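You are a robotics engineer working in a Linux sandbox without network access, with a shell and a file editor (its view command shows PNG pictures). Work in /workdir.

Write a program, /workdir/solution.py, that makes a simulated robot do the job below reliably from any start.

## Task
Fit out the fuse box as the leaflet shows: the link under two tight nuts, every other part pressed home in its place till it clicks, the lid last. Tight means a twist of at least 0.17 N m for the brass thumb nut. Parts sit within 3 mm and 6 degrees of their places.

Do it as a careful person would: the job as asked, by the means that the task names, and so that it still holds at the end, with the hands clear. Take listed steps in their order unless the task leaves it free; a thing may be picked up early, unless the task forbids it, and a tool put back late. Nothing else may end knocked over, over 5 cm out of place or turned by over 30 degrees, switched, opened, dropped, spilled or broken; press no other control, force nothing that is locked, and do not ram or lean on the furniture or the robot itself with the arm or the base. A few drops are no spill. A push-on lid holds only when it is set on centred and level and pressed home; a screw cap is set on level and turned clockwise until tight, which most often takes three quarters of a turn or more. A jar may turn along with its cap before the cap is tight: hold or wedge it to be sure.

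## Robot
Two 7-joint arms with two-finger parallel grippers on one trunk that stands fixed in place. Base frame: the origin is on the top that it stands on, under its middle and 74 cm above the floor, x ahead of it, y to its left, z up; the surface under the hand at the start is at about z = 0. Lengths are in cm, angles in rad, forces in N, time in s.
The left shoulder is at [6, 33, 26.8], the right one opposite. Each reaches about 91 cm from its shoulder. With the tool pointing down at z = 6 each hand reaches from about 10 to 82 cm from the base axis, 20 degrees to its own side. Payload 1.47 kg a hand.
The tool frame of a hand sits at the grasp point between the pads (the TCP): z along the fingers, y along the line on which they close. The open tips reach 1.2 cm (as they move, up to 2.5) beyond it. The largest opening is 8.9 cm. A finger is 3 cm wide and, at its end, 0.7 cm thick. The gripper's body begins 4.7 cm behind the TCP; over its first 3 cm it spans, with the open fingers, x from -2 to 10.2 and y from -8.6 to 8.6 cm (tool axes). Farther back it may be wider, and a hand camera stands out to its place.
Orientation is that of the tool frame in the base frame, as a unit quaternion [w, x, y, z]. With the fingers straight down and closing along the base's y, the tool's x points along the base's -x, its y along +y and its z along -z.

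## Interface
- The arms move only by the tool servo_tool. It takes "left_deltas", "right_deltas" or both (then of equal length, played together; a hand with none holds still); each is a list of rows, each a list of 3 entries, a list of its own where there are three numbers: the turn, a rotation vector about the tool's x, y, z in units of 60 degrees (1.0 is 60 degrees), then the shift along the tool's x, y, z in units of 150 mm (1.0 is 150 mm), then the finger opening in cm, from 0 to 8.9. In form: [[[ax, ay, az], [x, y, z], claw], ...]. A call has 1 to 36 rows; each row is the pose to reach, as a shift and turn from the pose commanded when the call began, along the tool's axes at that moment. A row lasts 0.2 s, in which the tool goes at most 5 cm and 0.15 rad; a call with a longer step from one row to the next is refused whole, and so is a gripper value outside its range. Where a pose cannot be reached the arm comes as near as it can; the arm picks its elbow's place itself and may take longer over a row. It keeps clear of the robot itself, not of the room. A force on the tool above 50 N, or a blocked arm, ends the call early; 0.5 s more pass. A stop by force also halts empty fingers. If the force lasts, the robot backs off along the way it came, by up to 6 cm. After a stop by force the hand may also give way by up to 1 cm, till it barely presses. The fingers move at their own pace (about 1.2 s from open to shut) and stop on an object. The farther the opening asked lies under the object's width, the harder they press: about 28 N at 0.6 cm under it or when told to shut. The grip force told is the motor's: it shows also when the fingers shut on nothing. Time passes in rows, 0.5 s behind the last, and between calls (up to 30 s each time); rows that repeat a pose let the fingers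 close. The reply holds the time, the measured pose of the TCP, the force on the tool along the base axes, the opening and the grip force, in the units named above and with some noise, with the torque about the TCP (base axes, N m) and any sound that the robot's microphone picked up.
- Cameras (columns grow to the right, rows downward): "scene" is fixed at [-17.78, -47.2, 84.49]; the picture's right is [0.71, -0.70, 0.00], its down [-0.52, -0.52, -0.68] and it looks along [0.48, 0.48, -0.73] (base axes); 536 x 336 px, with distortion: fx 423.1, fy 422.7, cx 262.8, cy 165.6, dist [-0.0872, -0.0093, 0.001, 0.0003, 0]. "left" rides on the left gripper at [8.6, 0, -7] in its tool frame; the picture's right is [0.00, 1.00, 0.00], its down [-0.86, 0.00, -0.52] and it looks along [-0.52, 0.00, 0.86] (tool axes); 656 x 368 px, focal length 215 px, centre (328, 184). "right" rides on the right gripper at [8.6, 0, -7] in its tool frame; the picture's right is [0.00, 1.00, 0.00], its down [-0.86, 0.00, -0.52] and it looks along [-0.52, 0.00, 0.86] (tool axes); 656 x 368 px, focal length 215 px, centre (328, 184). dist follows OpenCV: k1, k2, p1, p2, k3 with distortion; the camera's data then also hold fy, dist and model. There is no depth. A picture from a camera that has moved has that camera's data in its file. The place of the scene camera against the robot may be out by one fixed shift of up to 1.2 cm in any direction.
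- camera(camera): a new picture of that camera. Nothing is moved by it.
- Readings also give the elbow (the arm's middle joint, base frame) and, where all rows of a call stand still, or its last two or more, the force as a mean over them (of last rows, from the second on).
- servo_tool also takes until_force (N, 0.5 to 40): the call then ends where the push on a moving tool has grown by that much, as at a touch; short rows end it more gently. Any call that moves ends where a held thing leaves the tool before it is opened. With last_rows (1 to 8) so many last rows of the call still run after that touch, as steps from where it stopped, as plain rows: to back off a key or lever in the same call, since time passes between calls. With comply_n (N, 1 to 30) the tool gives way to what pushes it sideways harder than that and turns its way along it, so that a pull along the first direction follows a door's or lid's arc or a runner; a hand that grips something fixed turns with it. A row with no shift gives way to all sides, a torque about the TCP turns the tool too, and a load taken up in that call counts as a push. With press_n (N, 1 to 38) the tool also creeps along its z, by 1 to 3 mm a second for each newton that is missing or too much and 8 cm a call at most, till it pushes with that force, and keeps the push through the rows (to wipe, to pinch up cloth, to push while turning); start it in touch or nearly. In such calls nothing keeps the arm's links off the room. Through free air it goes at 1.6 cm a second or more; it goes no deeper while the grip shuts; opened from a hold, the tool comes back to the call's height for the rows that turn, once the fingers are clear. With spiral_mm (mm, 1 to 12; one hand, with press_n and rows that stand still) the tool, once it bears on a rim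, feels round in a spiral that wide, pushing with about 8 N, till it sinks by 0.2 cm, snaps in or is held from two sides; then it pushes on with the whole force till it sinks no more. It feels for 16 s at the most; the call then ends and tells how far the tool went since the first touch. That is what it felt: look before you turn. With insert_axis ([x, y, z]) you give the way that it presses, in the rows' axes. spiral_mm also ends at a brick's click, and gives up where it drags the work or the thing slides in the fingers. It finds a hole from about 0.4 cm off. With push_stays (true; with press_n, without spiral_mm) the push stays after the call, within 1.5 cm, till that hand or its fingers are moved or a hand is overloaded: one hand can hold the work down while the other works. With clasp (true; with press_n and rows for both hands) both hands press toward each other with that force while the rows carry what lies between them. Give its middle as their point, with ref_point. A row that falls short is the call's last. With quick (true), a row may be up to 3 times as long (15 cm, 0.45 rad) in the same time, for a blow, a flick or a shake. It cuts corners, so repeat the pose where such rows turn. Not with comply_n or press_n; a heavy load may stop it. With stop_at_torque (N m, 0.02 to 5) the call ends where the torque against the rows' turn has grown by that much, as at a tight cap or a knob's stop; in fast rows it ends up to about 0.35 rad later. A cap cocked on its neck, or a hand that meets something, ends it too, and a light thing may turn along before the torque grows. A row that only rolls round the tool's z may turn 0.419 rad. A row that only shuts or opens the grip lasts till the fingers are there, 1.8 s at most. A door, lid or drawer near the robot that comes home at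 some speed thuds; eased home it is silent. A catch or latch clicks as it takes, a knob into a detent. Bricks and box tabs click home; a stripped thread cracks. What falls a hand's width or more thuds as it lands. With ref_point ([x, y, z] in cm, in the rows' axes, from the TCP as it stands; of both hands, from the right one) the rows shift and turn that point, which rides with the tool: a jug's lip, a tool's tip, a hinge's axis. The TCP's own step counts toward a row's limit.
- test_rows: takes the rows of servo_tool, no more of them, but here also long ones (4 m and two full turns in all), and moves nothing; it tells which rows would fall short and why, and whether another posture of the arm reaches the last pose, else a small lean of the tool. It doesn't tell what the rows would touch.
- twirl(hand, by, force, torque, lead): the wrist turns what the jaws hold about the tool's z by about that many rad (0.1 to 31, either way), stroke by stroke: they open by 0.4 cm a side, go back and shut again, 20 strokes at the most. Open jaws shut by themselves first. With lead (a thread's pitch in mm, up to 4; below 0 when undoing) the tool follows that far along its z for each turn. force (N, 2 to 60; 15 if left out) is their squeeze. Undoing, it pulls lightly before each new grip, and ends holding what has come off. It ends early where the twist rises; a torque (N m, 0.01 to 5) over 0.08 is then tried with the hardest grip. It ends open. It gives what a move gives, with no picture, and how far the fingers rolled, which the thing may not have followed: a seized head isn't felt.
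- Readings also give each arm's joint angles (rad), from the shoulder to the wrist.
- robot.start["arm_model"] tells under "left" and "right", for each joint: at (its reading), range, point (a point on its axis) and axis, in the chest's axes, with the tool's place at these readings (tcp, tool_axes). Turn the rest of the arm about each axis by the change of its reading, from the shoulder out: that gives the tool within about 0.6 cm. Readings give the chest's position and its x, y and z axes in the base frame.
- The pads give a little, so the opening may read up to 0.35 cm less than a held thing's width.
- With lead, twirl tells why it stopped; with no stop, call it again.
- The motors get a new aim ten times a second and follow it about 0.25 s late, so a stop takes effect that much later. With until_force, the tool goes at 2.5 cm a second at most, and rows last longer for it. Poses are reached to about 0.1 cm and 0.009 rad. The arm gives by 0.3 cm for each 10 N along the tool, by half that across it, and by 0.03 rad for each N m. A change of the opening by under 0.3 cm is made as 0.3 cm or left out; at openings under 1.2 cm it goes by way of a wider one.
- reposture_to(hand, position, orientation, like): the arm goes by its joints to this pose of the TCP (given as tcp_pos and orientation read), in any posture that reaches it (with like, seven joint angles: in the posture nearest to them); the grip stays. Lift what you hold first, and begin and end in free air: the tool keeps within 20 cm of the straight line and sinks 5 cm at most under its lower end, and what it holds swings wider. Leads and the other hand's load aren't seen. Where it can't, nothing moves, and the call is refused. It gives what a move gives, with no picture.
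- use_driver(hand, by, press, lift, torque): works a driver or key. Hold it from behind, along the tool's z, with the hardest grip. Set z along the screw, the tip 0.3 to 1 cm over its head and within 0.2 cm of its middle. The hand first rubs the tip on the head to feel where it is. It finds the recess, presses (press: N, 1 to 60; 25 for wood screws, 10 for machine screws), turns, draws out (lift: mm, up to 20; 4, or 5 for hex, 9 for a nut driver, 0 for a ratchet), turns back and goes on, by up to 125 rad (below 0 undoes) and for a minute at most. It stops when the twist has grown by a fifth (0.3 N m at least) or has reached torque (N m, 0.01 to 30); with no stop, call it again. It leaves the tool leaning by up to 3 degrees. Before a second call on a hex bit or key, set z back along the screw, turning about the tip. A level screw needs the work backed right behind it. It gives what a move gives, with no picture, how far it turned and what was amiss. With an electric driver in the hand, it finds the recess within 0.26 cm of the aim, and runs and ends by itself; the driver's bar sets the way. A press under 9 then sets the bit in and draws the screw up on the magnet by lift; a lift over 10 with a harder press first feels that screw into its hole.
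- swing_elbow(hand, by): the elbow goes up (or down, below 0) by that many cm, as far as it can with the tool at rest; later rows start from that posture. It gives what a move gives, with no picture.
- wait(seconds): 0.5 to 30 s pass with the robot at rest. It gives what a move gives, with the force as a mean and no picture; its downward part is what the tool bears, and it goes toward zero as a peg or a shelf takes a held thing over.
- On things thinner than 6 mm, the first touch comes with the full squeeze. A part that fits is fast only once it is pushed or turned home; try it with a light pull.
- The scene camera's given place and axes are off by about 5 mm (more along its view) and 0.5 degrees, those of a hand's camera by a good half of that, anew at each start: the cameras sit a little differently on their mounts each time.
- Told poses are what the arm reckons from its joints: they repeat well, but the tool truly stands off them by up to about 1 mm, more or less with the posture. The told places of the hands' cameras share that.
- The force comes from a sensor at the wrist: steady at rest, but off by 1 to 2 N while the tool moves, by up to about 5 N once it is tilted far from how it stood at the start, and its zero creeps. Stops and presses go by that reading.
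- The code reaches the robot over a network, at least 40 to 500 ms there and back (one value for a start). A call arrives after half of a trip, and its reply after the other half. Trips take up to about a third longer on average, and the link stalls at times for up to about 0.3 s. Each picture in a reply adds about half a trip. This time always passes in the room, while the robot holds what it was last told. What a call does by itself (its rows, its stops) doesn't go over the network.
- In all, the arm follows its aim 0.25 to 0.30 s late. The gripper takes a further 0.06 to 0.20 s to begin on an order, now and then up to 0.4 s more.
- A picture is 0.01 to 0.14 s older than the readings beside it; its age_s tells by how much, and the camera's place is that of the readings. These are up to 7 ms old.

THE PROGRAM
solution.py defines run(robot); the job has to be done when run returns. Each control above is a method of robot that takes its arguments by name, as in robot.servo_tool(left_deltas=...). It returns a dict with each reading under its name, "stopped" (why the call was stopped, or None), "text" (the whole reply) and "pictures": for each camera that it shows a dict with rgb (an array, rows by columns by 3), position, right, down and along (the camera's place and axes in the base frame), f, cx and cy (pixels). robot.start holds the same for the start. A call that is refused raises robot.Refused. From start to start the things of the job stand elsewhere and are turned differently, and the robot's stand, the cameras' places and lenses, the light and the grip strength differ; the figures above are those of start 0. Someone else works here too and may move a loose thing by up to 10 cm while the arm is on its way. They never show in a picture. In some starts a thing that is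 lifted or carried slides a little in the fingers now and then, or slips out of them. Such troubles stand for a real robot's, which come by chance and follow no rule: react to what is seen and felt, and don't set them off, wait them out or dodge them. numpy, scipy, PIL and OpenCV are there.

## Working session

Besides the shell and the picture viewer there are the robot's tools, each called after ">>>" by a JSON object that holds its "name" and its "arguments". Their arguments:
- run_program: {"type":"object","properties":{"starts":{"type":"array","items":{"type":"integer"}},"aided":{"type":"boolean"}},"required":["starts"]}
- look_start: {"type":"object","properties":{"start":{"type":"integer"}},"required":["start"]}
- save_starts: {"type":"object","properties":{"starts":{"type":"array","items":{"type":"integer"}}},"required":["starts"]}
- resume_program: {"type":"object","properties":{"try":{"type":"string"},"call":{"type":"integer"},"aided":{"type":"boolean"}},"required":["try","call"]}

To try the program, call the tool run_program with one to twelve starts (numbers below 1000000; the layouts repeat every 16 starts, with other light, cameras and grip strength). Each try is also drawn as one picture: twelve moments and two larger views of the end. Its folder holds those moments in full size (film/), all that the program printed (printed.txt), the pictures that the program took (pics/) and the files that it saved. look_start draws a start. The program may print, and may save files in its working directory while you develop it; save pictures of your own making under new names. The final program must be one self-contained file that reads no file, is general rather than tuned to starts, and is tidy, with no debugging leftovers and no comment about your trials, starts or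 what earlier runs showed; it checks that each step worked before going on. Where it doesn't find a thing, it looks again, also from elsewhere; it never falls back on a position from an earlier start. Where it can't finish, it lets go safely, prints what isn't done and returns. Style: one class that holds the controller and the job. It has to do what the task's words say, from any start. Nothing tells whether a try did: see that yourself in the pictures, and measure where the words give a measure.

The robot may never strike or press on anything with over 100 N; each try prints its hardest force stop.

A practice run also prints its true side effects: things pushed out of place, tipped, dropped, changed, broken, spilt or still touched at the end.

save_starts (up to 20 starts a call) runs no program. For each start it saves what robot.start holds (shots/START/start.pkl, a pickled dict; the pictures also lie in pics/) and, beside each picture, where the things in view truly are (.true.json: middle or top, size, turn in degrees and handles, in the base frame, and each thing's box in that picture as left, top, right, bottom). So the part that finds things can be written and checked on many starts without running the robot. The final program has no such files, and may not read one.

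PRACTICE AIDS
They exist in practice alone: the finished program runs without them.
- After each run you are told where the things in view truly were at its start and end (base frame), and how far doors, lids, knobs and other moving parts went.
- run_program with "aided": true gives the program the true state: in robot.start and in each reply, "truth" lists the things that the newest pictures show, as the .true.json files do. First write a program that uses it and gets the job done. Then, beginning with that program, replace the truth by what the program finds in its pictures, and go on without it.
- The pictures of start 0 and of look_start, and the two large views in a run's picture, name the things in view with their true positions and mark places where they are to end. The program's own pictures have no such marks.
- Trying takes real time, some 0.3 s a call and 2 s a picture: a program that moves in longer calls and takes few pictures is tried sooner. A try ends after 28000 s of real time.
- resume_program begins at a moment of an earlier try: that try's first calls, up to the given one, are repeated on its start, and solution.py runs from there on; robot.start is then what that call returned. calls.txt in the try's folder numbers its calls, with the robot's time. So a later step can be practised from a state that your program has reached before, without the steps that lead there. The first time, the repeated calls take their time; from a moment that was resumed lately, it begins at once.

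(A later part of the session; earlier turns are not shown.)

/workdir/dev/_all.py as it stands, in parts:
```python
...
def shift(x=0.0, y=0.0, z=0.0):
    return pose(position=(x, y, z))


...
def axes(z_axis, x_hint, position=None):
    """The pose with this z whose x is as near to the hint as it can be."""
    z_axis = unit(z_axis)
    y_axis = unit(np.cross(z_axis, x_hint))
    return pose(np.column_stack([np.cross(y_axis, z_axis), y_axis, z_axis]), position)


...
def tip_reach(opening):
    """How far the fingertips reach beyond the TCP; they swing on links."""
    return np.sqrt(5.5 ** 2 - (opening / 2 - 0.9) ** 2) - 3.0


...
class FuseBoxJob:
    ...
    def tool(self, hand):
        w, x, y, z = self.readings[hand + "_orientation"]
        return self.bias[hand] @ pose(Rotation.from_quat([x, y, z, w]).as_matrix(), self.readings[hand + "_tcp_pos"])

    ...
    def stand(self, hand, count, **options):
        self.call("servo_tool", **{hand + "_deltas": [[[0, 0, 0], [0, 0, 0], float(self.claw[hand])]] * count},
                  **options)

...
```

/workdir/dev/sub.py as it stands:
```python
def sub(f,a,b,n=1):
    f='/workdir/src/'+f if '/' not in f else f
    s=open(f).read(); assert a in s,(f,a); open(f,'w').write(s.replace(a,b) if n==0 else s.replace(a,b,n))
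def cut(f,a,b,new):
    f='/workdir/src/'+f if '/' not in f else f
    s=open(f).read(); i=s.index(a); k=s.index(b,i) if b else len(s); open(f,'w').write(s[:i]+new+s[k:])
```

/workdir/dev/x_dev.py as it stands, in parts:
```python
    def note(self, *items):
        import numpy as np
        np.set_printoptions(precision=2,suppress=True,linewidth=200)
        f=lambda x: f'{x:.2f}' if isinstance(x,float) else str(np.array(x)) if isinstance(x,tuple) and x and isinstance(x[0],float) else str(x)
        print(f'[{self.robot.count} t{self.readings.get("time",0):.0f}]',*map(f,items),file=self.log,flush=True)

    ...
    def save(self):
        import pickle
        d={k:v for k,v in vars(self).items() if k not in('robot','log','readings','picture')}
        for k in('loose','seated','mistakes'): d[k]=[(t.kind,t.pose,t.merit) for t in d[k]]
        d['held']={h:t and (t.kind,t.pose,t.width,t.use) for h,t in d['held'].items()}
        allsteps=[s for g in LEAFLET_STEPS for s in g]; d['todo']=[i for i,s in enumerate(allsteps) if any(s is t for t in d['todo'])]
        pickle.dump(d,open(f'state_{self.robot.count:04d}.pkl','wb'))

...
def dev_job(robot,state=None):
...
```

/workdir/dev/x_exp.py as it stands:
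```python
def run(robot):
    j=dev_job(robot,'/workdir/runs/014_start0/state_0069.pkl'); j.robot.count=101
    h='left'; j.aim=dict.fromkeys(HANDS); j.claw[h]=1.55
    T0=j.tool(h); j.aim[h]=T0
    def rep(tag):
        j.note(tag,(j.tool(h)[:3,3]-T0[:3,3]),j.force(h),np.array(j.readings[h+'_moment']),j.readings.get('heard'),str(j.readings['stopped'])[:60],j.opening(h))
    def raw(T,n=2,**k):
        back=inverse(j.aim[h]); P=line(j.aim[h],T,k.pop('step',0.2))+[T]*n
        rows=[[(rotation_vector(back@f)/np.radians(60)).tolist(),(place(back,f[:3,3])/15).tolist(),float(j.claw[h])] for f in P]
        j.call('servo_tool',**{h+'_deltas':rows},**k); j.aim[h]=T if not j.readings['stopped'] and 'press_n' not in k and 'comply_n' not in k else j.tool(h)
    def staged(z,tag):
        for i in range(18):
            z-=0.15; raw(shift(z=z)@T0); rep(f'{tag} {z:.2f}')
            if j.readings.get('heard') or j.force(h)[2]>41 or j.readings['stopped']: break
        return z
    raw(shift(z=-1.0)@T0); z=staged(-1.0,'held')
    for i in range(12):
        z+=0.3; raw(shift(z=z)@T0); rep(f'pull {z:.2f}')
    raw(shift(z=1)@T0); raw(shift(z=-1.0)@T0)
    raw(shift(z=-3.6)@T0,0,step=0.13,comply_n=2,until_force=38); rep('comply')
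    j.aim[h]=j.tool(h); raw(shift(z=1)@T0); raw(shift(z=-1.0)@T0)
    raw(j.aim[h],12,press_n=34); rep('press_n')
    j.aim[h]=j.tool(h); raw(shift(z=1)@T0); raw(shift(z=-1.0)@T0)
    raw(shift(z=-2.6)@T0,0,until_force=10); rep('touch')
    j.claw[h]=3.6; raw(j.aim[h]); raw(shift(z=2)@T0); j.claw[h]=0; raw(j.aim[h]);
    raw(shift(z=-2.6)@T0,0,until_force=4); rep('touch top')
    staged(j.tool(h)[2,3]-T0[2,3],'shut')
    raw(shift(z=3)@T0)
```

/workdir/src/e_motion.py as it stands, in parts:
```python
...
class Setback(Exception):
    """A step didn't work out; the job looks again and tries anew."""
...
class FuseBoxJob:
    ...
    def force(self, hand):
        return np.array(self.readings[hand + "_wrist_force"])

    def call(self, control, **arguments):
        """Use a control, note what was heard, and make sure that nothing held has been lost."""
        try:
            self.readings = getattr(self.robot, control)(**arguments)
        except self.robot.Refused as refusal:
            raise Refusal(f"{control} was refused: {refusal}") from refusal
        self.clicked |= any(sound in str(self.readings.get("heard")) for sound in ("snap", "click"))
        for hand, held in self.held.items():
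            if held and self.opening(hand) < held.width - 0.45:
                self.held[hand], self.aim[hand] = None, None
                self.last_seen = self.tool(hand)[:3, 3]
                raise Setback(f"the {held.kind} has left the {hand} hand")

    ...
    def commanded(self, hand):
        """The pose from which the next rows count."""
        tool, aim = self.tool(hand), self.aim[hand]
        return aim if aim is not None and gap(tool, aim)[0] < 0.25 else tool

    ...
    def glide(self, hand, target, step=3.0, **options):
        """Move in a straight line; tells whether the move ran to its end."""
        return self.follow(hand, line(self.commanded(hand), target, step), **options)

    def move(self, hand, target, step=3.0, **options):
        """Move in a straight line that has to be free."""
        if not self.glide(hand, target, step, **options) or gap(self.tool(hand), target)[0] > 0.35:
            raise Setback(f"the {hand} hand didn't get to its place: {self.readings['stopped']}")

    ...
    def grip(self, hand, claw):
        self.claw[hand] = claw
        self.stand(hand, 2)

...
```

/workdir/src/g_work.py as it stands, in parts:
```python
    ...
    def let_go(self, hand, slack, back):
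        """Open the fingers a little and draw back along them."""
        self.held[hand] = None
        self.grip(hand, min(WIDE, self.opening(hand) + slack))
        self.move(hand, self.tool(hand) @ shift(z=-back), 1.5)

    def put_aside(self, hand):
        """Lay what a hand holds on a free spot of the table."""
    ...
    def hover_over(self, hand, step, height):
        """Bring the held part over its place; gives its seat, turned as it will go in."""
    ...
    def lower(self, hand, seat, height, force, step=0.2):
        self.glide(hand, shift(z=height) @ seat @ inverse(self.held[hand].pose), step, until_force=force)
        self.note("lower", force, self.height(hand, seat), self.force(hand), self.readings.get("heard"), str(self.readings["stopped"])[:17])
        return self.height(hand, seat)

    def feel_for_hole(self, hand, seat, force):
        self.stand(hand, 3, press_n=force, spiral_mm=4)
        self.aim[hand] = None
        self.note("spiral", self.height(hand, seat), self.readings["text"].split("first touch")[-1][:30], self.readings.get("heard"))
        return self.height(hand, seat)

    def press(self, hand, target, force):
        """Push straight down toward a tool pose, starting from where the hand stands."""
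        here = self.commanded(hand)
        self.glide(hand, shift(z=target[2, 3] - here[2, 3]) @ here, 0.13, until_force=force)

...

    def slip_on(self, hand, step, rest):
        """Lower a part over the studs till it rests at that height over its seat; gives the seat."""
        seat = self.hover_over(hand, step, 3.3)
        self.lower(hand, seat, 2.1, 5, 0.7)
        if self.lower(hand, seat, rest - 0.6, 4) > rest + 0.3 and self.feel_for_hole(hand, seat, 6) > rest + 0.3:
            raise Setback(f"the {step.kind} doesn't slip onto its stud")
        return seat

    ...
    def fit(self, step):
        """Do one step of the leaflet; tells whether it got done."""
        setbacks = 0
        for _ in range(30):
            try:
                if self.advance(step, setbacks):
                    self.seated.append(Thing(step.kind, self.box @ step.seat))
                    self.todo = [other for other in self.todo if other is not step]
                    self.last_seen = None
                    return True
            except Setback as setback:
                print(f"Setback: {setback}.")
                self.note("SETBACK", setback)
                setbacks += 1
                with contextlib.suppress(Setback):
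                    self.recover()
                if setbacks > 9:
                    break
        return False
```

>>> {"name": "resume_program", "arguments": {"try": "021_start0", "call": 101, "aided": true}}

```text
start 0: the program ran to its end; ended at 371 s after 50 calls; force stops 0; side effects: none; picture: runs/022_start0/film.png
truly, at the start (base frame, cm): copper link middle [18.3, 30.5, 0.8], turned -32.0 degrees; brass thumb nut middle [29.8, 21.4, 0.8], turned -161.0 degrees; brass thumb nut middle [26.3, 45.8, 0.8], turned -143.0 degrees; brown relay middle [36.9, -38.3, 1.4], turned -52.0 degrees; white relay middle [49.0, -8.0, 1.4], turned -95.0 degrees; round flasher middle [18.2, -20.5, 1.4], turned -172.0 degrees; black relay middle [53.7, -25.0, 1.4], turned -124.0 degrees; purple relay middle [51.0, 4.8, 1.4], turned -80.0 degrees; red fuse middle [37.5, -31.3, 0.5], turned 98.0 degrees; yellow fuse middle [15.6, -12.3, 0.5], turned -18.0 degrees; green fuse middle [20.5, -5.8, 0.5], turned -5.0 degrees; blue fuse middle [49.7, -15.7, 0.5], turned 91.0 degrees; orange fuse middle [17.8, 6.5, 0.5], turned -134.0 degrees; green fuse middle [44.9, 1.6, 1.0], turned 0.0 degrees; yellow fuse middle [13.6, -3.4, 0.5], turned -142.0 degrees; red fuse middle [62.9, -24.5, 0.5], turned -133.0 degrees
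truly, at the end (base frame, cm): copper link middle [32.8, -4.4, 5.4], turned 90.0 degrees; brass thumb nut middle [29.8, 21.4, 0.8], turned -161.0 degrees; brass thumb nut middle [26.3, 45.8, 0.8], turned -143.0 degrees; brown relay middle [39.7, 11.0, 4.4], turned 90.0 degrees; white relay middle [49.0, -8.0, 1.4], turned -95.0 degrees; round flasher middle [18.2, -20.5, 1.4], turned -172.0 degrees; black relay middle [53.7, -25.0, 1.4], turned -124.0 degrees; purple relay middle [51.0, 4.8, 1.4], turned -80.0 degrees; red fuse middle [37.5, -31.3, 0.5], turned 98.0 degrees; green fuse middle [20.5, -5.8, 0.5], turned -5.0 degrees; blue fuse middle [49.7, -15.7, 0.5], turned 91.0 degrees; orange fuse middle [17.8, 6.5, 0.5], turned -134.0 degrees; green fuse middle [44.9, 1.6, 1.0], turned 0.0 degrees; orange fuse middle [19.8, -42.1, 0.5], turned 125.0 degrees; yellow fuse middle [13.6, -3.4, 0.5], turned -142.0 degrees; red fuse middle [62.9, -24.5, 0.5], turned -133.0 degrees
```

```bash
cd /workdir && cat runs/022_start0/log.txt | cut -c1-170
```

```text
[103 t257] held -1.15 [ 0.    0.06 -0.95] [0.3 2.7 3.4] [ 0.13 -0.01  0.  ] None None 2.81
[104 t259] held -1.30 [ 0.04  0.04 -1.07] [0.4 2.7 3.8] [0.17 0.02 0.01] None None 2.81
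[105 t260] held -1.45 [ 0.03  0.06 -1.15] [-0.4  3.1  6. ] [0.19 0.04 0.  ] None None 2.81
[106 t262] held -1.60 [ 0.04  0.06 -1.22] [-0.8  4.   7.3] [0.15 0.08 0.  ] None None 2.81
[107 t263] held -1.75 [ 0.06  0.06 -1.26] [-2.3  4.1  9.3] [ 0.2   0.06 -0.01] None None 2.81
[108 t265] held -1.90 [ 0.07  0.06 -1.31] [-3.   5.1 12.1] [ 0.19  0.18 -0.01] None None 2.81
[109 t267] held -2.05 [ 0.07  0.06 -1.33] [-4.7  6.3 16.2] [ 0.19  0.22 -0.01] None None 2.81
[110 t269] held -2.20 [ 0.07  0.06 -1.34] [-6.2  7.1 19.3] [ 0.21  0.22 -0.02] None None 2.81
[111 t270] held -2.35 [ 0.07  0.06 -1.34] [-7.2  7.8 21.5] [ 0.2   0.25 -0.01] None None 2.81
[112 t272] held -2.50 [ 0.07  0.06 -1.34] [-9.1  9.4 26.1] [ 0.19  0.3  -0.03] None None 2.81
[113 t274] held -2.65 [ 0.07  0.07 -1.34] [-10.1   9.9  28.6] [ 0.21  0.33 -0.03] None None 2.81
[114 t275] held -2.80 [ 0.09  0.03 -1.42] [-11.4  10.8  31.4] [ 0.12  0.36 -0.03] None None 2.81
[115 t277] held -2.95 [ 0.06  0.01 -1.56] [-11.3  10.7  31.5] [ 0.15  0.4  -0.02] None None 2.81
[116 t279] held -3.10 [ 0.07 -0.01 -1.68] [-10.4   9.6  31.5] [ 0.13  0.35 -0.03] None None 2.81
[117 t280] held -3.25 [ 0.06  0.01 -2.06] [-9.1  9.5 26.1] [ 0.06  0.27 -0.03] None None 2.81
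[118 t282] held -3.40 [ 0.06  0.   -2.08] [-8.3  8.2 27.1] [ 0.14  0.32 -0.02] snap None 2.81
[119 t284] pull -3.10 [ 0.06  0.   -2.08] [-6.5  7.1 22.7] [ 0.1   0.26 -0.03] None None 2.81
[120 t286] pull -2.80 [ 0.05  0.01 -2.08] [-3.8  5.3 15.7] [ 0.01  0.25 -0.07] None None 2.81
[121 t288] pull -2.50 [ 0.05  0.01 -2.08] [-2.4  5.   9.8] [-0.11  0.14 -0.07] None None 2.81
[122 t289] pull -2.20 [ 0.05  0.01 -2.08] [0.6 2.9 2.6] [-0.02  0.03 -0.01] None None 2.81
[123 t291] pull -1.90 [ 0.04  0.01 -2.08] [ 3.5  1.4 -4.7] [-0.12 -0.06 -0.01] None None 2.81
[124 t293] pull -1.60 [ 0.03  0.01 -2.06] [  6.   -0.8 -11.8] [-0.12 -0.21 -0.01] None None 2.81
[125 t295] pull -1.30 [-0.04 -0.01 -1.9 ] [  5.6  -2.8 -14.1] [-0.22 -0.23  0.01] None None 2.81
[126 t297] pull -1.00 [-0.05  0.   -0.97] [ 0.4 -0.1 -0.4] [0.02 0.03 0.01] pop None 2.81
[127 t299] pull -0.70 [-0.05 -0.01 -0.64] [ 0.2  0.2 -0.2] [-0.02  0.02  0.02] None None 2.81
[128 t300] pull -0.40 [-0.04 -0.01 -0.33] [ 0.2  0.  -0.3] [0.   0.01 0.  ] None None 2.81
[129 t302] pull -0.10 [ 0.01 -0.05 -0.04] [ 0.2  0.2 -0.3] [-0.03  0.01  0.  ] None None 2.81
[130 t304] pull 0.20 [-0.02 -0.03  0.25] [ 0.3  0.1 -0.3] [-0.01  0.03  0.02] None None 2.81
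[133 t315] comply [ 0.02  0.02 -2.09] [-0.1  2.2 24.1] [-0.09  0.14 -0.02] snap None 2.81
[136 t327] press_n [-0.02  0.07 -2.53] [-4.6  4.6 31.8] [ 0.07  0.09 -0.03] snap None 2.81
[139 t338] touch [-0.04  0.05 -2.44] [ 2.7 -1.6 -5.5] [-0.15 -0.17 -0.01] None stopped in row 5 (left hand): the force on the tool changed  2.81
[143 t353] touch top [ 0.09  0.01 -0.5 ] [0.2 0.1 0.7] [0.04 0.02 0.  ] None stopped in row 17 (left hand): the force on the tool changed 0.00
[144 t355] shut -0.65 [-0.02  0.   -0.49] [2.  0.4 2.7] [0.03 0.   0.  ] None None 0.00
[145 t356] shut -0.80 [-0.01 -0.01 -0.5 ] [-1.3  1.7  7.8] [0.07 0.06 0.  ] None None 0.00
[146 t358] shut -0.95 [ 0.02 -0.02 -0.5 ] [-1.5  2.1  9.5] [ 0.15  0.11 -0.01] None None 0.00
[147 t360] shut -1.10 [ 0.06 -0.03 -0.5 ] [-0.5  2.9 12.7] [ 0.22  0.11 -0.01] None None 0.00
[148 t362] shut -1.25 [ 0.1  -0.03 -0.57] [-1.   3.4 13.8] [ 0.22  0.06 -0.02] None None 0.00
[149 t363] shut -1.40 [ 0.13 -0.03 -0.7 ] [-1.3  3.8 15. ] [ 0.23  0.1  -0.01] None None 0.00
[150 t365] shut -1.55 [ 0.08 -0.02 -0.74] [-3.2  4.6 17.5] [0.19 0.17 0.  ] snap None 0.00
```

```bash
cd /workdir && ./py - <<'E'
from sub import *
cut('/workdir/dev/x_exp.py',"    raw(shift(z=-1.0)@T0); z=staged",None,'''    def tryit(tag,dx,dy,z,n,**k):
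        j.aim[h]=j.tool(h); raw(shift(z=1.5)@j.aim[h],0); raw(shift(dx,dy,0.3)@T0,1,step=0.5); raw(shift(dx,dy,z)@T0,0,step=0.3,until_force=6); rep('  before')
        try: raw(j.aim[h],n,**k); rep(tag)
        except Refusal as e: j.note('refused',e); return
        j.stand(h,2); rep('  after')
    tryit('press+comply',0,0,-0.7,10,press_n=22,comply_n=2)
    tryit('press',0,0,-0.7,10,press_n=22)
    tryit('press+comply .2',0.2,0.0,-0.4,10,press_n=22,comply_n=2)
    tryit('press+comply y.2',0,0.2,-0.4,10,press_n=22,comply_n=2)
    tryit('press+comply y-.2',-0.15,-0.2,-0.4,10,press_n=22,comply_n=1)
    tryit('spiral',0,0,-0.7,2,press_n=22,spiral_mm=3)
    tryit('spiral',0.3,0.4,-0.4,2,press_n=22,spiral_mm=4)
    j.aim[h]=j.tool(h); raw(shift(z=1.5)@j.aim[h],0); raw(shift(0,0,0.3)@T0,1,step=0.5); raw(shift(z=-1.1)@T0,0,until_force=5); rep('touch')
    j.claw[h]=3.6; raw(j.aim[h]); raw(shift(z=2)@T0); j.claw[h]=0; raw(j.aim[h]);
    raw(shift(z=0.3)@T0); raw(j.aim[h],10,press_n=25,comply_n=2); rep('shut press'); j.stand(h,2); rep('  after')
    raw(shift(z=3)@T0)
''')
E
./mk dev/x_dev.py dev/x_exp.py
```

```text
1916 solution.py
```

>>> {"name": "resume_program", "arguments": {"try": "021_start0", "call": 101}}

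```text
start 0: the program ran to its end; ended at 373 s after 45 calls; force stops 0; side effects: none; picture: runs/023_start0/film.png
truly, at the start (base frame, cm): copper link middle [18.3, 30.5, 0.8], turned -32.0 degrees; brass thumb nut middle [29.8, 21.4, 0.8], turned -161.0 degrees; brass thumb nut middle [26.3, 45.8, 0.8], turned -143.0 degrees; brown relay middle [36.9, -38.3, 1.4], turned -52.0 degrees; white relay middle [49.0, -8.0, 1.4], turned -95.0 degrees; round flasher middle [18.2, -20.5, 1.4], turned -172.0 degrees; black relay middle [53.7, -25.0, 1.4], turned -124.0 degrees; purple relay middle [51.0, 4.8, 1.4], turned -80.0 degrees; red fuse middle [37.5, -31.3, 0.5], turned 98.0 degrees; yellow fuse middle [15.6, -12.3, 0.5], turned -18.0 degrees; green fuse middle [20.5, -5.8, 0.5], turned -5.0 degrees; blue fuse middle [49.7, -15.7, 0.5], turned 91.0 degrees; orange fuse middle [17.8, 6.5, 0.5], turned -134.0 degrees; green fuse middle [44.9, 1.6, 1.0], turned 0.0 degrees; yellow fuse middle [13.6, -3.4, 0.5], turned -142.0 degrees; red fuse middle [62.9, -24.5, 0.5], turned -133.0 degrees
truly, at the end (base frame, cm): copper link middle [32.8, -4.4, 5.4], turned 90.0 degrees; brass thumb nut middle [29.8, 21.4, 0.8], turned -161.0 degrees; brass thumb nut middle [26.3, 45.8, 0.8], turned -143.0 degrees; brown relay middle [39.7, 10.7, 5.5], turned 90.0 degrees; white relay middle [49.0, -8.0, 1.4], turned -95.0 degrees; black relay middle [53.7, -25.0, 1.4], turned -124.0 degrees; purple relay middle [51.0, 4.8, 1.4], turned -80.0 degrees; red fuse middle [37.5, -31.3, 0.5], turned 98.0 degrees; green fuse middle [20.5, -5.8, 0.5], turned -5.0 degrees; blue fuse middle [49.7, -15.7, 0.5], turned 91.0 degrees; orange fuse middle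 [17.8, 6.5, 0.5], turned -134.0 degrees; green fuse middle [44.9, 1.6, 1.0], turned 0.0 degrees; orange fuse middle [19.8, -42.1, 0.5], turned 125.0 degrees; yellow fuse middle [13.6, -3.4, 0.5], turned -142.0 degrees; red fuse middle [62.9, -24.5, 0.5], turned -133.0 degrees; blue fuse middle [39.0, -17.9, 0.5], turned 39.0 degrees
```

```bash
cd /workdir && cat runs/023_start0/log.txt | cut -c1-170
```

```text
[104 t259]   before [ 0.01 -0.02 -0.63] [-0.1  0.1 -0.3] [ 0.   -0.02  0.03] None None 2.81
[105 t262] press+comply [ 0.07  0.08 -1.36] [-0.9  0.3 19.2] [-0.15 -0.04  0.03] None None 2.81
[106 t264]   after [ 0.07  0.09 -1.36] [-0.9  0.4 19. ] [-0.14 -0.05  0.03] None None 2.81
[109 t269]   before [-0.42  0.25 -0.64] [ 0.3 -0.2  0.8] [ 0.   -0.06  0.01] None stopped in row 3 (left hand): the force on the tool changed  2.81
[110 t272] press [-0.18  0.16 -0.74] [-2.6  3.4 20.1] [ 0.01  0.37 -0.04] None None 2.81
[111 t274]   after [-0.18  0.15 -0.75] [-2.6  3.3 20. ] [ 0.    0.35 -0.05] None None 2.81
[114 t280]   before [-0.04  0.1  -1.01] [ 1.4 -0.5 -0.8] [-0.05 -0.04  0.02] None stopped in row 3 (left hand): the force on the tool changed  2.81
[115 t283] press+comply .2 [ 0.06  0.14 -1.76] [-0.6  0.5 18.8] [-0.14  0.    0.  ] None None 2.81
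[116 t285]   after [ 0.06  0.14 -1.76] [-0.8  0.6 18.9] [-0.16 -0.03  0.01] None None 2.81
[119 t290]   before [-0.32  0.37 -0.7 ] [ 1.3 -1.1  1.2] [-0.11 -0.01  0.03] None stopped in row 3 (left hand): the force on the tool changed  2.84
[120 t294] press+comply y.2 [-0.02  0.26 -1.78] [ 0.2  0.2 20.2] [-0.13  0.12 -0.01] snap None 2.81
[121 t295]   after [-0.02  0.26 -1.78] [ 0.2  0.1 20.1] [-0.09  0.13  0.  ] None None 2.81
[124 t301]   before [-0.2   0.19 -1.47] [ 1.2 -0.4  0.5] [-0.01  0.01 -0.04] None stopped in row 3 (left hand): the force on the tool changed  2.84
[125 t305] press+comply y-.2 [ 0.01  0.27 -1.76] [-0.2  0.  21.2] [-0.08  0.14 -0.01] None None 2.81
[126 t306]   after [ 0.01  0.27 -1.76] [-0.1  0.1 21.2] [-0.11  0.17 -0.01] None None 2.81
[129 t312]   before [-0.17  0.25 -1.43] [ 0.9 -0.6  0.3] [0.05 0.01 0.02] None stopped in row 4 (left hand): the force on the tool changed  2.84
[130 t330] spiral [-0.21  0.26 -1.7 ] [ 3.  -5.4  7. ] [-0.32 -0.08 -0.23] None None 2.81
[131 t332]   after [-0.2   0.26 -1.7 ] [ 3.  -5.6  6.8] [-0.32 -0.14 -0.24] None None 2.81
[134 t338]   before [ 0.    0.8  -0.57] [0.1 0.  0.4] [0.02 0.03 0.02] None stopped in row 3 (left hand): the force on the tool changed  2.81
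[135 t338] STOPPED servo_tool stopped in row 3 (left hand): it sank and bears again, or is held from two sides; the commanded pose is now the measured one
[135 t344] spiral [-0.02  0.43 -1.63] [ 0.9 -0.2  1.1] [ 0.03 -0.01  0.  ] None stopped in row 3 (left hand): it sank and bears again, or is 2.81
[136 t346]   after [-0.02  0.43 -1.63] [ 0.2 -0.2  0.1] [-0.06 -0.05 -0.08] None None 2.81
[139 t352] touch [ 0.06 -0.08 -0.55] [0.2 0.  0.2] [-0.02  0.01  0.01] None stopped in row 8 (left hand): the force on the tool changed  2.81
[144 t367] shut press [ 0.12 -0.06  0.27] [-1.  -0.3 23.9] [0.07 0.08 0.01] None None 0.00
[145 t369]   after [ 0.12 -0.06  0.27] [-0.9 -0.2 24. ] [0.06 0.08 0.02] None None 0.00
```

```bash
cd /workdir && ./py - <<'E'
from sub import *
cut('/workdir/dev/x_exp.py',"    def tryit",None,'''    def tryit(tag,dx,dy,F,n=10):
        raw(shift(dx,dy,0.3)@T0,1,step=0.5); raw(shift(dx,dy,-1.3)@T0,0,step=0.3,until_force=6); rep(f'--touch {dx} {dy}')
        for f in F:
            j.stand(h,n,press_n=f,comply_n=1.5); rep(f'press {f}')
            if j.readings.get('heard'): break
        j.stand(h,6,press_n=1,comply_n=1); rep('unload')
        j.aim[h]=j.tool(h); raw(shift(z=3)@j.aim[h],0,step=0.4,comply_n=1); rep('pull'); j.aim[h]=j.tool(h)
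        raw(shift(z=3)@T0,0,step=1)
    tryit('',0,0,(16,19,22,25,28,31,34),6)
    tryit('',0,0,(30,36))
    tryit('',0.15,0.15,(30,36))
    tryit('',-0.15,0.25,(30,36))
    tryit('',0,-0.15,(30,36))
    tryit('',0.3,0,(30,36))
    tryit('',0,0,(16,19,22,25,28,31,34),6)
''')
E
./mk dev/x_dev.py dev/x_exp.py
```

```text
1915 solution.py
```

>>> {"name": "resume_program", "arguments": {"try": "021_start0", "call": 101}}

```text
start 0: the program ran to its end; ended at 366 s after 48 calls; force stops 0; side effects: fb relay brown is still touched; picture: runs/024_start0/film.png
truly, at the start (base frame, cm): copper link middle [18.3, 30.5, 0.8], turned -32.0 degrees; brass thumb nut middle [29.8, 21.4, 0.8], turned -161.0 degrees; brass thumb nut middle [26.3, 45.8, 0.8], turned -143.0 degrees; brown relay middle [36.9, -38.3, 1.4], turned -52.0 degrees; white relay middle [49.0, -8.0, 1.4], turned -95.0 degrees; round flasher middle [18.2, -20.5, 1.4], turned -172.0 degrees; black relay middle [53.7, -25.0, 1.4], turned -124.0 degrees; purple relay middle [51.0, 4.8, 1.4], turned -80.0 degrees; red fuse middle [37.5, -31.3, 0.5], turned 98.0 degrees; yellow fuse middle [15.6, -12.3, 0.5], turned -18.0 degrees; green fuse middle [20.5, -5.8, 0.5], turned -5.0 degrees; blue fuse middle [49.7, -15.7, 0.5], turned 91.0 degrees; orange fuse middle [17.8, 6.5, 0.5], turned -134.0 degrees; green fuse middle [44.9, 1.6, 1.0], turned 0.0 degrees; yellow fuse middle [13.6, -3.4, 0.5], turned -142.0 degrees; red fuse middle [62.9, -24.5, 0.5], turned -133.0 degrees
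truly, at the end (base frame, cm): copper link middle [32.8, -4.4, 5.4], turned 90.0 degrees; brass thumb nut middle [29.8, 21.4, 0.8], turned -161.0 degrees; brass thumb nut middle [26.3, 45.8, 0.8], turned -143.0 degrees; brown relay middle [39.7, 10.8, 10.0], turned 90.0 degrees; white relay middle [49.0, -8.0, 1.4], turned -95.0 degrees; black relay middle [53.7, -25.0, 1.4], turned -124.0 degrees; purple relay middle [51.0, 4.8, 1.4], turned -80.0 degrees; red fuse middle [37.5, -31.3, 0.5], turned 98.0 degrees; green fuse middle [20.5, -5.8, 0.5], turned -5.0 degrees; blue fuse middle [49.7, -15.7, 0.5], turned 91.0 degrees; orange fuse middle [17.8, 6.5, 0.5], turned -134.0 degrees; green fuse middle [44.9, 1.6, 1.0], turned 0.0 degrees; orange fuse middle [19.8, -42.1, 0.5], turned 125.0 degrees; yellow fuse middle [13.6, -3.4, 0.5], turned -142.0 degrees; red fuse middle [62.9, -24.5, 0.5], turned -133.0 degrees; blue fuse middle [39.0, -17.9, 0.5], turned 39.0 degrees
```

```bash
cd /workdir && cat runs/024_start0/log.txt | cut -c1-150
```

```text
[103 t257] --touch 0 0 [ 0.05  0.04 -1.03] [0.5 0.1 0.4] [ 0.06 -0.02  0.  ] None stopped in row 6 (left hand): the force on the tool changed  2.81
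[104 t259] press 16 [ 0.05  0.06 -1.31] [-0.1  1.3 14.3] [-0.06  0.13  0.01] None None 2.81
[105 t261] press 19 [ 0.04  0.07 -1.32] [-0.8  1.3 17.7] [-0.06  0.11  0.  ] None None 2.81
[106 t264] press 22 [ 0.03  0.12 -1.39] [-1.   1.2 20.8] [-0.17  0.1   0.01] None None 2.81
[107 t266] press 25 [ 0.04  0.13 -1.77] [-1.2  1.1 24.3] [-0.16  0.22  0.02] snap None 2.81
[108 t268] unload [-0.01  0.16 -1.76] [ 3.2 -2.   0.1] [-0.23 -0.07 -0.01] None None 2.81
[109 t271] pull [-0.01  0.17  1.11] [ 0.1  0.  -0.2] [ 0.   -0.01  0.01] pop None 2.81
[112 t277] --touch 0 0 [-0.05  0.   -0.84] [ 0.3 -0.3 -0.5] [ 0.    0.01 -0.01] None stopped in row 6 (left hand): the force on the tool changed  2.81
[113 t280] press 30 [ 0.02  0.14 -1.81] [ 0.2  0.8 23.5] [-0.17  0.08 -0.01] snap None 2.81
[114 t282] unload [ 0.03  0.14 -1.8 ] [ 0.4 -1.2  2.7] [-0.12  0.    0.  ] None None 2.81
[115 t285] pull [ 0.41 -0.12  1.02] [ 0.1  0.3 -0.1] [-0.04  0.02  0.01] pop None 2.81
[118 t292] --touch 0.15 0.15 [ 0.17  0.11 -0.92] [-0.2 -0.8 -0.1] [-0.09  0.04  0.02] None stopped in row 6 (left hand): the force on the tool changed
[119 t294] press 30 [ 0.04  0.15 -1.88] [-3.3  3.7 29.9] [-0.06  0.2   0.  ] snap None 2.81
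[120 t297] unload [ 0.01  0.22 -1.89] [ 2.4 -0.6  2.7] [-0.03 -0.03  0.05] None None 2.81
[121 t300] pull [ 0.2  -0.06  0.93] [ 0.3  0.  -0.3] [0.02 0.03 0.01] pop None 2.81
[124 t306] --touch -0.15 0.25 [-0.1   0.14 -1.07] [ 1.  -0.1 -0.6] [ 0.   -0.02  0.03] None stopped in row 6 (left hand): the force on the tool change
[125 t310] press 30 [ 0.05  0.25 -1.95] [-0.6  1.5 29.2] [-0.11  0.08  0.03] snap None 2.81
[126 t312] unload [ 0.04  0.25 -1.95] [ 2.2 -1.8  0.3] [-0.12 -0.07  0.01] None None 2.81
[127 t314] pull [0.27 0.14 0.9 ] [ 0.3  0.1 -0.4] [-0.01  0.03  0.01] pop None 2.81
[130 t321] --touch 0 -0.15 [-0.01 -0.12 -0.86] [0.  0.4 0.6] [-0.01  0.03  0.  ] None stopped in row 6 (left hand): the force on the tool changed  2.8
[131 t324] press 30 [ 0.33 -0.31 -0.89] [-1.4  1.1 31.1] [ 0.01  0.08 -0.01] None None 2.81
[132 t327] press 36 [ 0.34 -0.33 -1.54] [-1.2  0.3 32.7] [-0.01  0.11  0.  ] None None 2.81
[133 t329] unload [-0.32  0.13 -1.57] [2.9 0.2 1.1] [ 0.02 -0.08  0.03] None None 2.81
[134 t332] pull [-0.36  0.08  1.35] [ 0.   0.  -0.3] [ 0.   -0.02  0.01] None None 2.81
[137 t338] --touch 0.3 0 [ 0.31  0.05 -1.28] [ 0.3 -0.1  0.1] [0.02 0.04 0.01] None None 2.81
[138 t341] press 30 [ 0.03  0.23 -2.66] [-3.3  3.7 29. ] [-0.03  0.12  0.01] snap None 2.81
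[139 t344] unload [ 0.01  0.23 -2.65] [ 1.2 -1.2  2.1] [-0.12  0.12  0.03] None None 2.81
[140 t346] pull [ 0.33 -0.03  0.29] [ 0.   0.  -0.4] [-0.01 -0.01  0.  ] pop None 2.81
[143 t353] --touch 0 0 [ 0.02  0.   -1.35] [ 0.3  0.1 -0.1] [0.   0.02 0.  ] None None 2.81
[144 t355] press 16 [ 0.07  0.1  -2.18] [-1.4  1.2 12.7] [0.06 0.02 0.02] None None 2.81
[145 t357] press 19 [ 0.03  0.11 -2.25] [-1.5  0.6 17.5] [-0.01  0.01  0.01] None None 2.81
[146 t359] press 22 [ 0.04  0.13 -2.61] [-1.3  1.  21.8] [-0.13  0.17  0.  ] snap None 2.81
[147 t361] unload [ 0.02  0.14 -2.6 ] [ 1.4 -1.2  1.9] [-0.1   0.14  0.07] None None 2.81
[148 t364] pull [ 0.31 -0.09  0.37] [ 0.   0.  -0.4] [ 0.   -0.03  0.01] pop None 2.81
```

```bash
cd /workdir
./py - <<'E'
from sub import *
cut('g_work.py',"    def feel_for_hole","    def slip_on",'''    def press(self, hand, force, rows=8, **options):
        """Push straight down with a force; the hand gives way to the sides, so that pins don't jam."""
        self.aim[hand] = None
        self.stand(hand, rows, press_n=force, insert_axis=(-self.tool(hand)[2, :3]).tolist(),
                   **(options or {"comply_n": 1.5}))
        self.note("press", force, options, self.tool(hand)[:3, 3], self.force(hand), self.readings.get("heard"))

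    def ease_off(self, hand):
        self.press(hand, 1, 6, comply_n=1)

    def feel_for_hole(self, hand, seat, height, force):
        """Start anew from over the seat and feel round for the opening; gives the height that the part gets to."""
        self.ease_off(hand)
        self.move(hand, shift(z=0.6) @ self.tool(hand))
        self.lower(hand, seat, height + 0.6, 6)
        self.lower(hand, seat, height - 0.4, 3)
        self.press(hand, force, 2, spiral_mm=5)
        self.note("spiral", self.height(hand, seat), self.readings["stopped"])
        return self.height(hand, seat)

    def plug_in(self, hand, step):
        """Find the socket with the part's pins, and push the part home till it clicks."""
        seat = self.hover_over(hand, step, 5.0 if step.kind == "lid" else 3.0)
        self.clicked = False
        self.lower(hand, seat, 1.8, 6, 0.7)
        self.lower(hand, seat, 0.6, 5)
        self.press(hand, 14, 6)
        self.note("gate", self.height(hand, seat))
        if self.height(hand, seat) > 0.78 and self.feel_for_hole(hand, seat, 1.1, 12) > 0.8:
            self.ease_off(hand)
            raise Setback(f"the {step.kind} doesn't go into its place")
        if not self.clicked:
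            self.press(hand, 28)
        self.ease_off(hand)
        self.note("pressed", self.height(hand, seat), self.clicked)
        self.let_go(hand, 0.7, 4)
        if not self.clicked:
            self.push_home(hand, step, seat)

    def push_home(self, hand, step, seat):
        """Push on the top of a part that stands in its socket, with the fingers shut."""
        top = axes(-Z, self.tool(hand)[:3, 0], seat[:3, 3] + tip_reach(0.0) * Z)
        self.last_seen = seat[:3, 3]
        self.grip(hand, 0.0)
        self.move(hand, shift(z=1.5) @ top)
        self.glide(hand, top, 0.2, until_force=5)
        self.press(hand, 36, 12)
        self.ease_off(hand)
        self.note("pushed", self.tool(hand)[2, 3] - top[2, 3], self.clicked)
        self.glide(hand, shift(z=5) @ self.tool(hand))
        if not self.clicked:
            raise Setback(f"the {step.kind} didn't click home")

''')
sub('g_work.py','''        if self.lower(hand, seat, rest - 0.6, 4) > rest + 0.3 and self.feel_for_hole(hand, seat, 6) > rest + 0.3:
            raise Setback(f"the {step.kind} doesn't slip onto its stud")
''','''        if self.lower(hand, seat, rest - 0.6, 4) > rest + 0.3:
            height = self.feel_for_hole(hand, seat, self.height(hand, seat), 6)
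            self.ease_off(hand)
            if height > rest + 0.3:
                raise Setback(f"the {step.kind} doesn't slip onto its stud")
''')
sub('g_work.py',"        self.move(hand, self.tool(hand) @ shift(z=-back), 1.5)\n\n    def put_aside","        self.glide(hand, self.tool(hand) @ shift(z=-back), 1.5)\n\n    def put_aside")
sub('e_motion.py','''        self.clicked |= any(sound in str(self.readings.get("heard")) for sound in ("snap", "click"))
''','''        heard = str(self.readings.get("heard"))
        self.clicked = (self.clicked or "snap" in heard or "click" in heard) and "pop" not in heard
''')
sub('e_motion.py','''        return aim if aim is not None and gap(tool, aim)[0] < 0.25 else tool''','''        give = 0.25 + 0.06 * np.linalg.norm(self.force(hand))
        return aim if aim is not None and gap(tool, aim)[0] < give else tool''')
E
cp dev/x_run_steps.py dev/x_run.py; cat > dev/x_run.py <<'E'


def run(robot):
    j=dev_job(robot,'/workdir/runs/014_start0/state_0069.pkl')
    j.todo=j.todo[2:]
    for step in j.todo[:]:
        ok=j.fit(step); j.save()
        if not ok: j.note('FAILED',step.kind); j.todo.remove(step)
E
sed -i 's/if setbacks > 9:/if setbacks > 3:/' src/g_work.py
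./mk dev/x_dev.py dev/x_run.py
```

```text
1910 solution.py
```

>>> {"name": "resume_program", "arguments": {"try": "014_start0", "call": 69, "aided": true}}

```text
start 0: the program ran to its end; ended at 2357 s after 945 calls; force stops 1, the hardest at 50 N; side effects: none; picture: runs/025_start0/film.png
truly, at the start (base frame, cm): copper link middle [18.3, 30.5, 0.8], turned -32.0 degrees; brass thumb nut middle [29.8, 21.4, 0.8], turned -161.0 degrees; brass thumb nut middle [26.3, 45.8, 0.8], turned -143.0 degrees; brown relay middle [36.9, -38.3, 1.4], turned -52.0 degrees; white relay middle [49.0, -8.0, 1.4], turned -95.0 degrees; round flasher middle [18.2, -20.5, 1.4], turned -172.0 degrees; black relay middle [53.7, -25.0, 1.4], turned -124.0 degrees; purple relay middle [51.0, 4.8, 1.4], turned -80.0 degrees; red fuse middle [37.5, -31.3, 0.5], turned 98.0 degrees; yellow fuse middle [15.6, -12.3, 0.5], turned -18.0 degrees; green fuse middle [20.5, -5.8, 0.5], turned -5.0 degrees; blue fuse middle [49.7, -15.7, 0.5], turned 91.0 degrees; orange fuse middle [17.8, 6.5, 0.5], turned -134.0 degrees; green fuse middle [44.9, 1.6, 1.0], turned 0.0 degrees; yellow fuse middle [13.6, -3.4, 0.5], turned -142.0 degrees; red fuse middle [62.9, -24.5, 0.5], turned -133.0 degrees
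truly, at the end (base frame, cm): copper link middle [32.8, -4.4, 5.4], turned 90.0 degrees; brass thumb nut middle [29.8, 21.4, 0.8], turned -161.0 degrees; brass thumb nut middle [26.3, 45.8, 0.8], turned -143.0 degrees; brown relay middle [39.8, 11.0, 4.4], turned 90.0 degrees; white relay middle [39.8, 7.0, 4.4], turned 90.0 degrees; round flasher middle [39.7, 3.0, 4.5], turned -91.0 degrees; black relay middle [39.8, -1.0, 4.4], turned 90.0 degrees; purple relay middle [39.8, -5.0, 4.4], turned -90.0 degrees; red fuse middle [35.3, 11.8, 4.1], turned -90.0 degrees; yellow fuse middle [35.3, 9.4, 4.1], turned -90.0 degrees; green fuse middle [35.3, 7.0, 4.1], turned -90.0 degrees; blue fuse middle [35.3, 4.6, 4.1], turned 90.0 degrees; orange fuse middle [36.6, 2.2, 4.6], turned -144.0 degrees; green fuse middle [30.5, 11.8, 4.1], turned -90.0 degrees; orange fuse middle [30.5, 9.4, 4.1], turned 90.0 degrees; yellow fuse middle [30.5, 4.6, 4.1], turned -90.0 degrees
Setback: the left hand didn't get to its place: None.
Setback: the blue fuse has left the right hand.
Setback: the orange fuse has left the right hand.
Setback: the orange fuse has left the right hand.
Setback: the orange fuse doesn't go into its place.
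Setback: the orange fuse doesn't go into its place.
Setback: the puller didn't click home.
Setback: the puller isn't where it was seen.
Setback: no puller is to be seen.
Setback: no puller is to be seen.
Setback: the left hand can't grip the orange fuse.
Setback: the orange fuse lies where it can't be gripped.
Setback: there is no clear way for the right arm.
Setback: there is no clear way for the right arm.
Setback: there is no clear way for the right arm.
Setback: the blue fuse has left the right hand.
```

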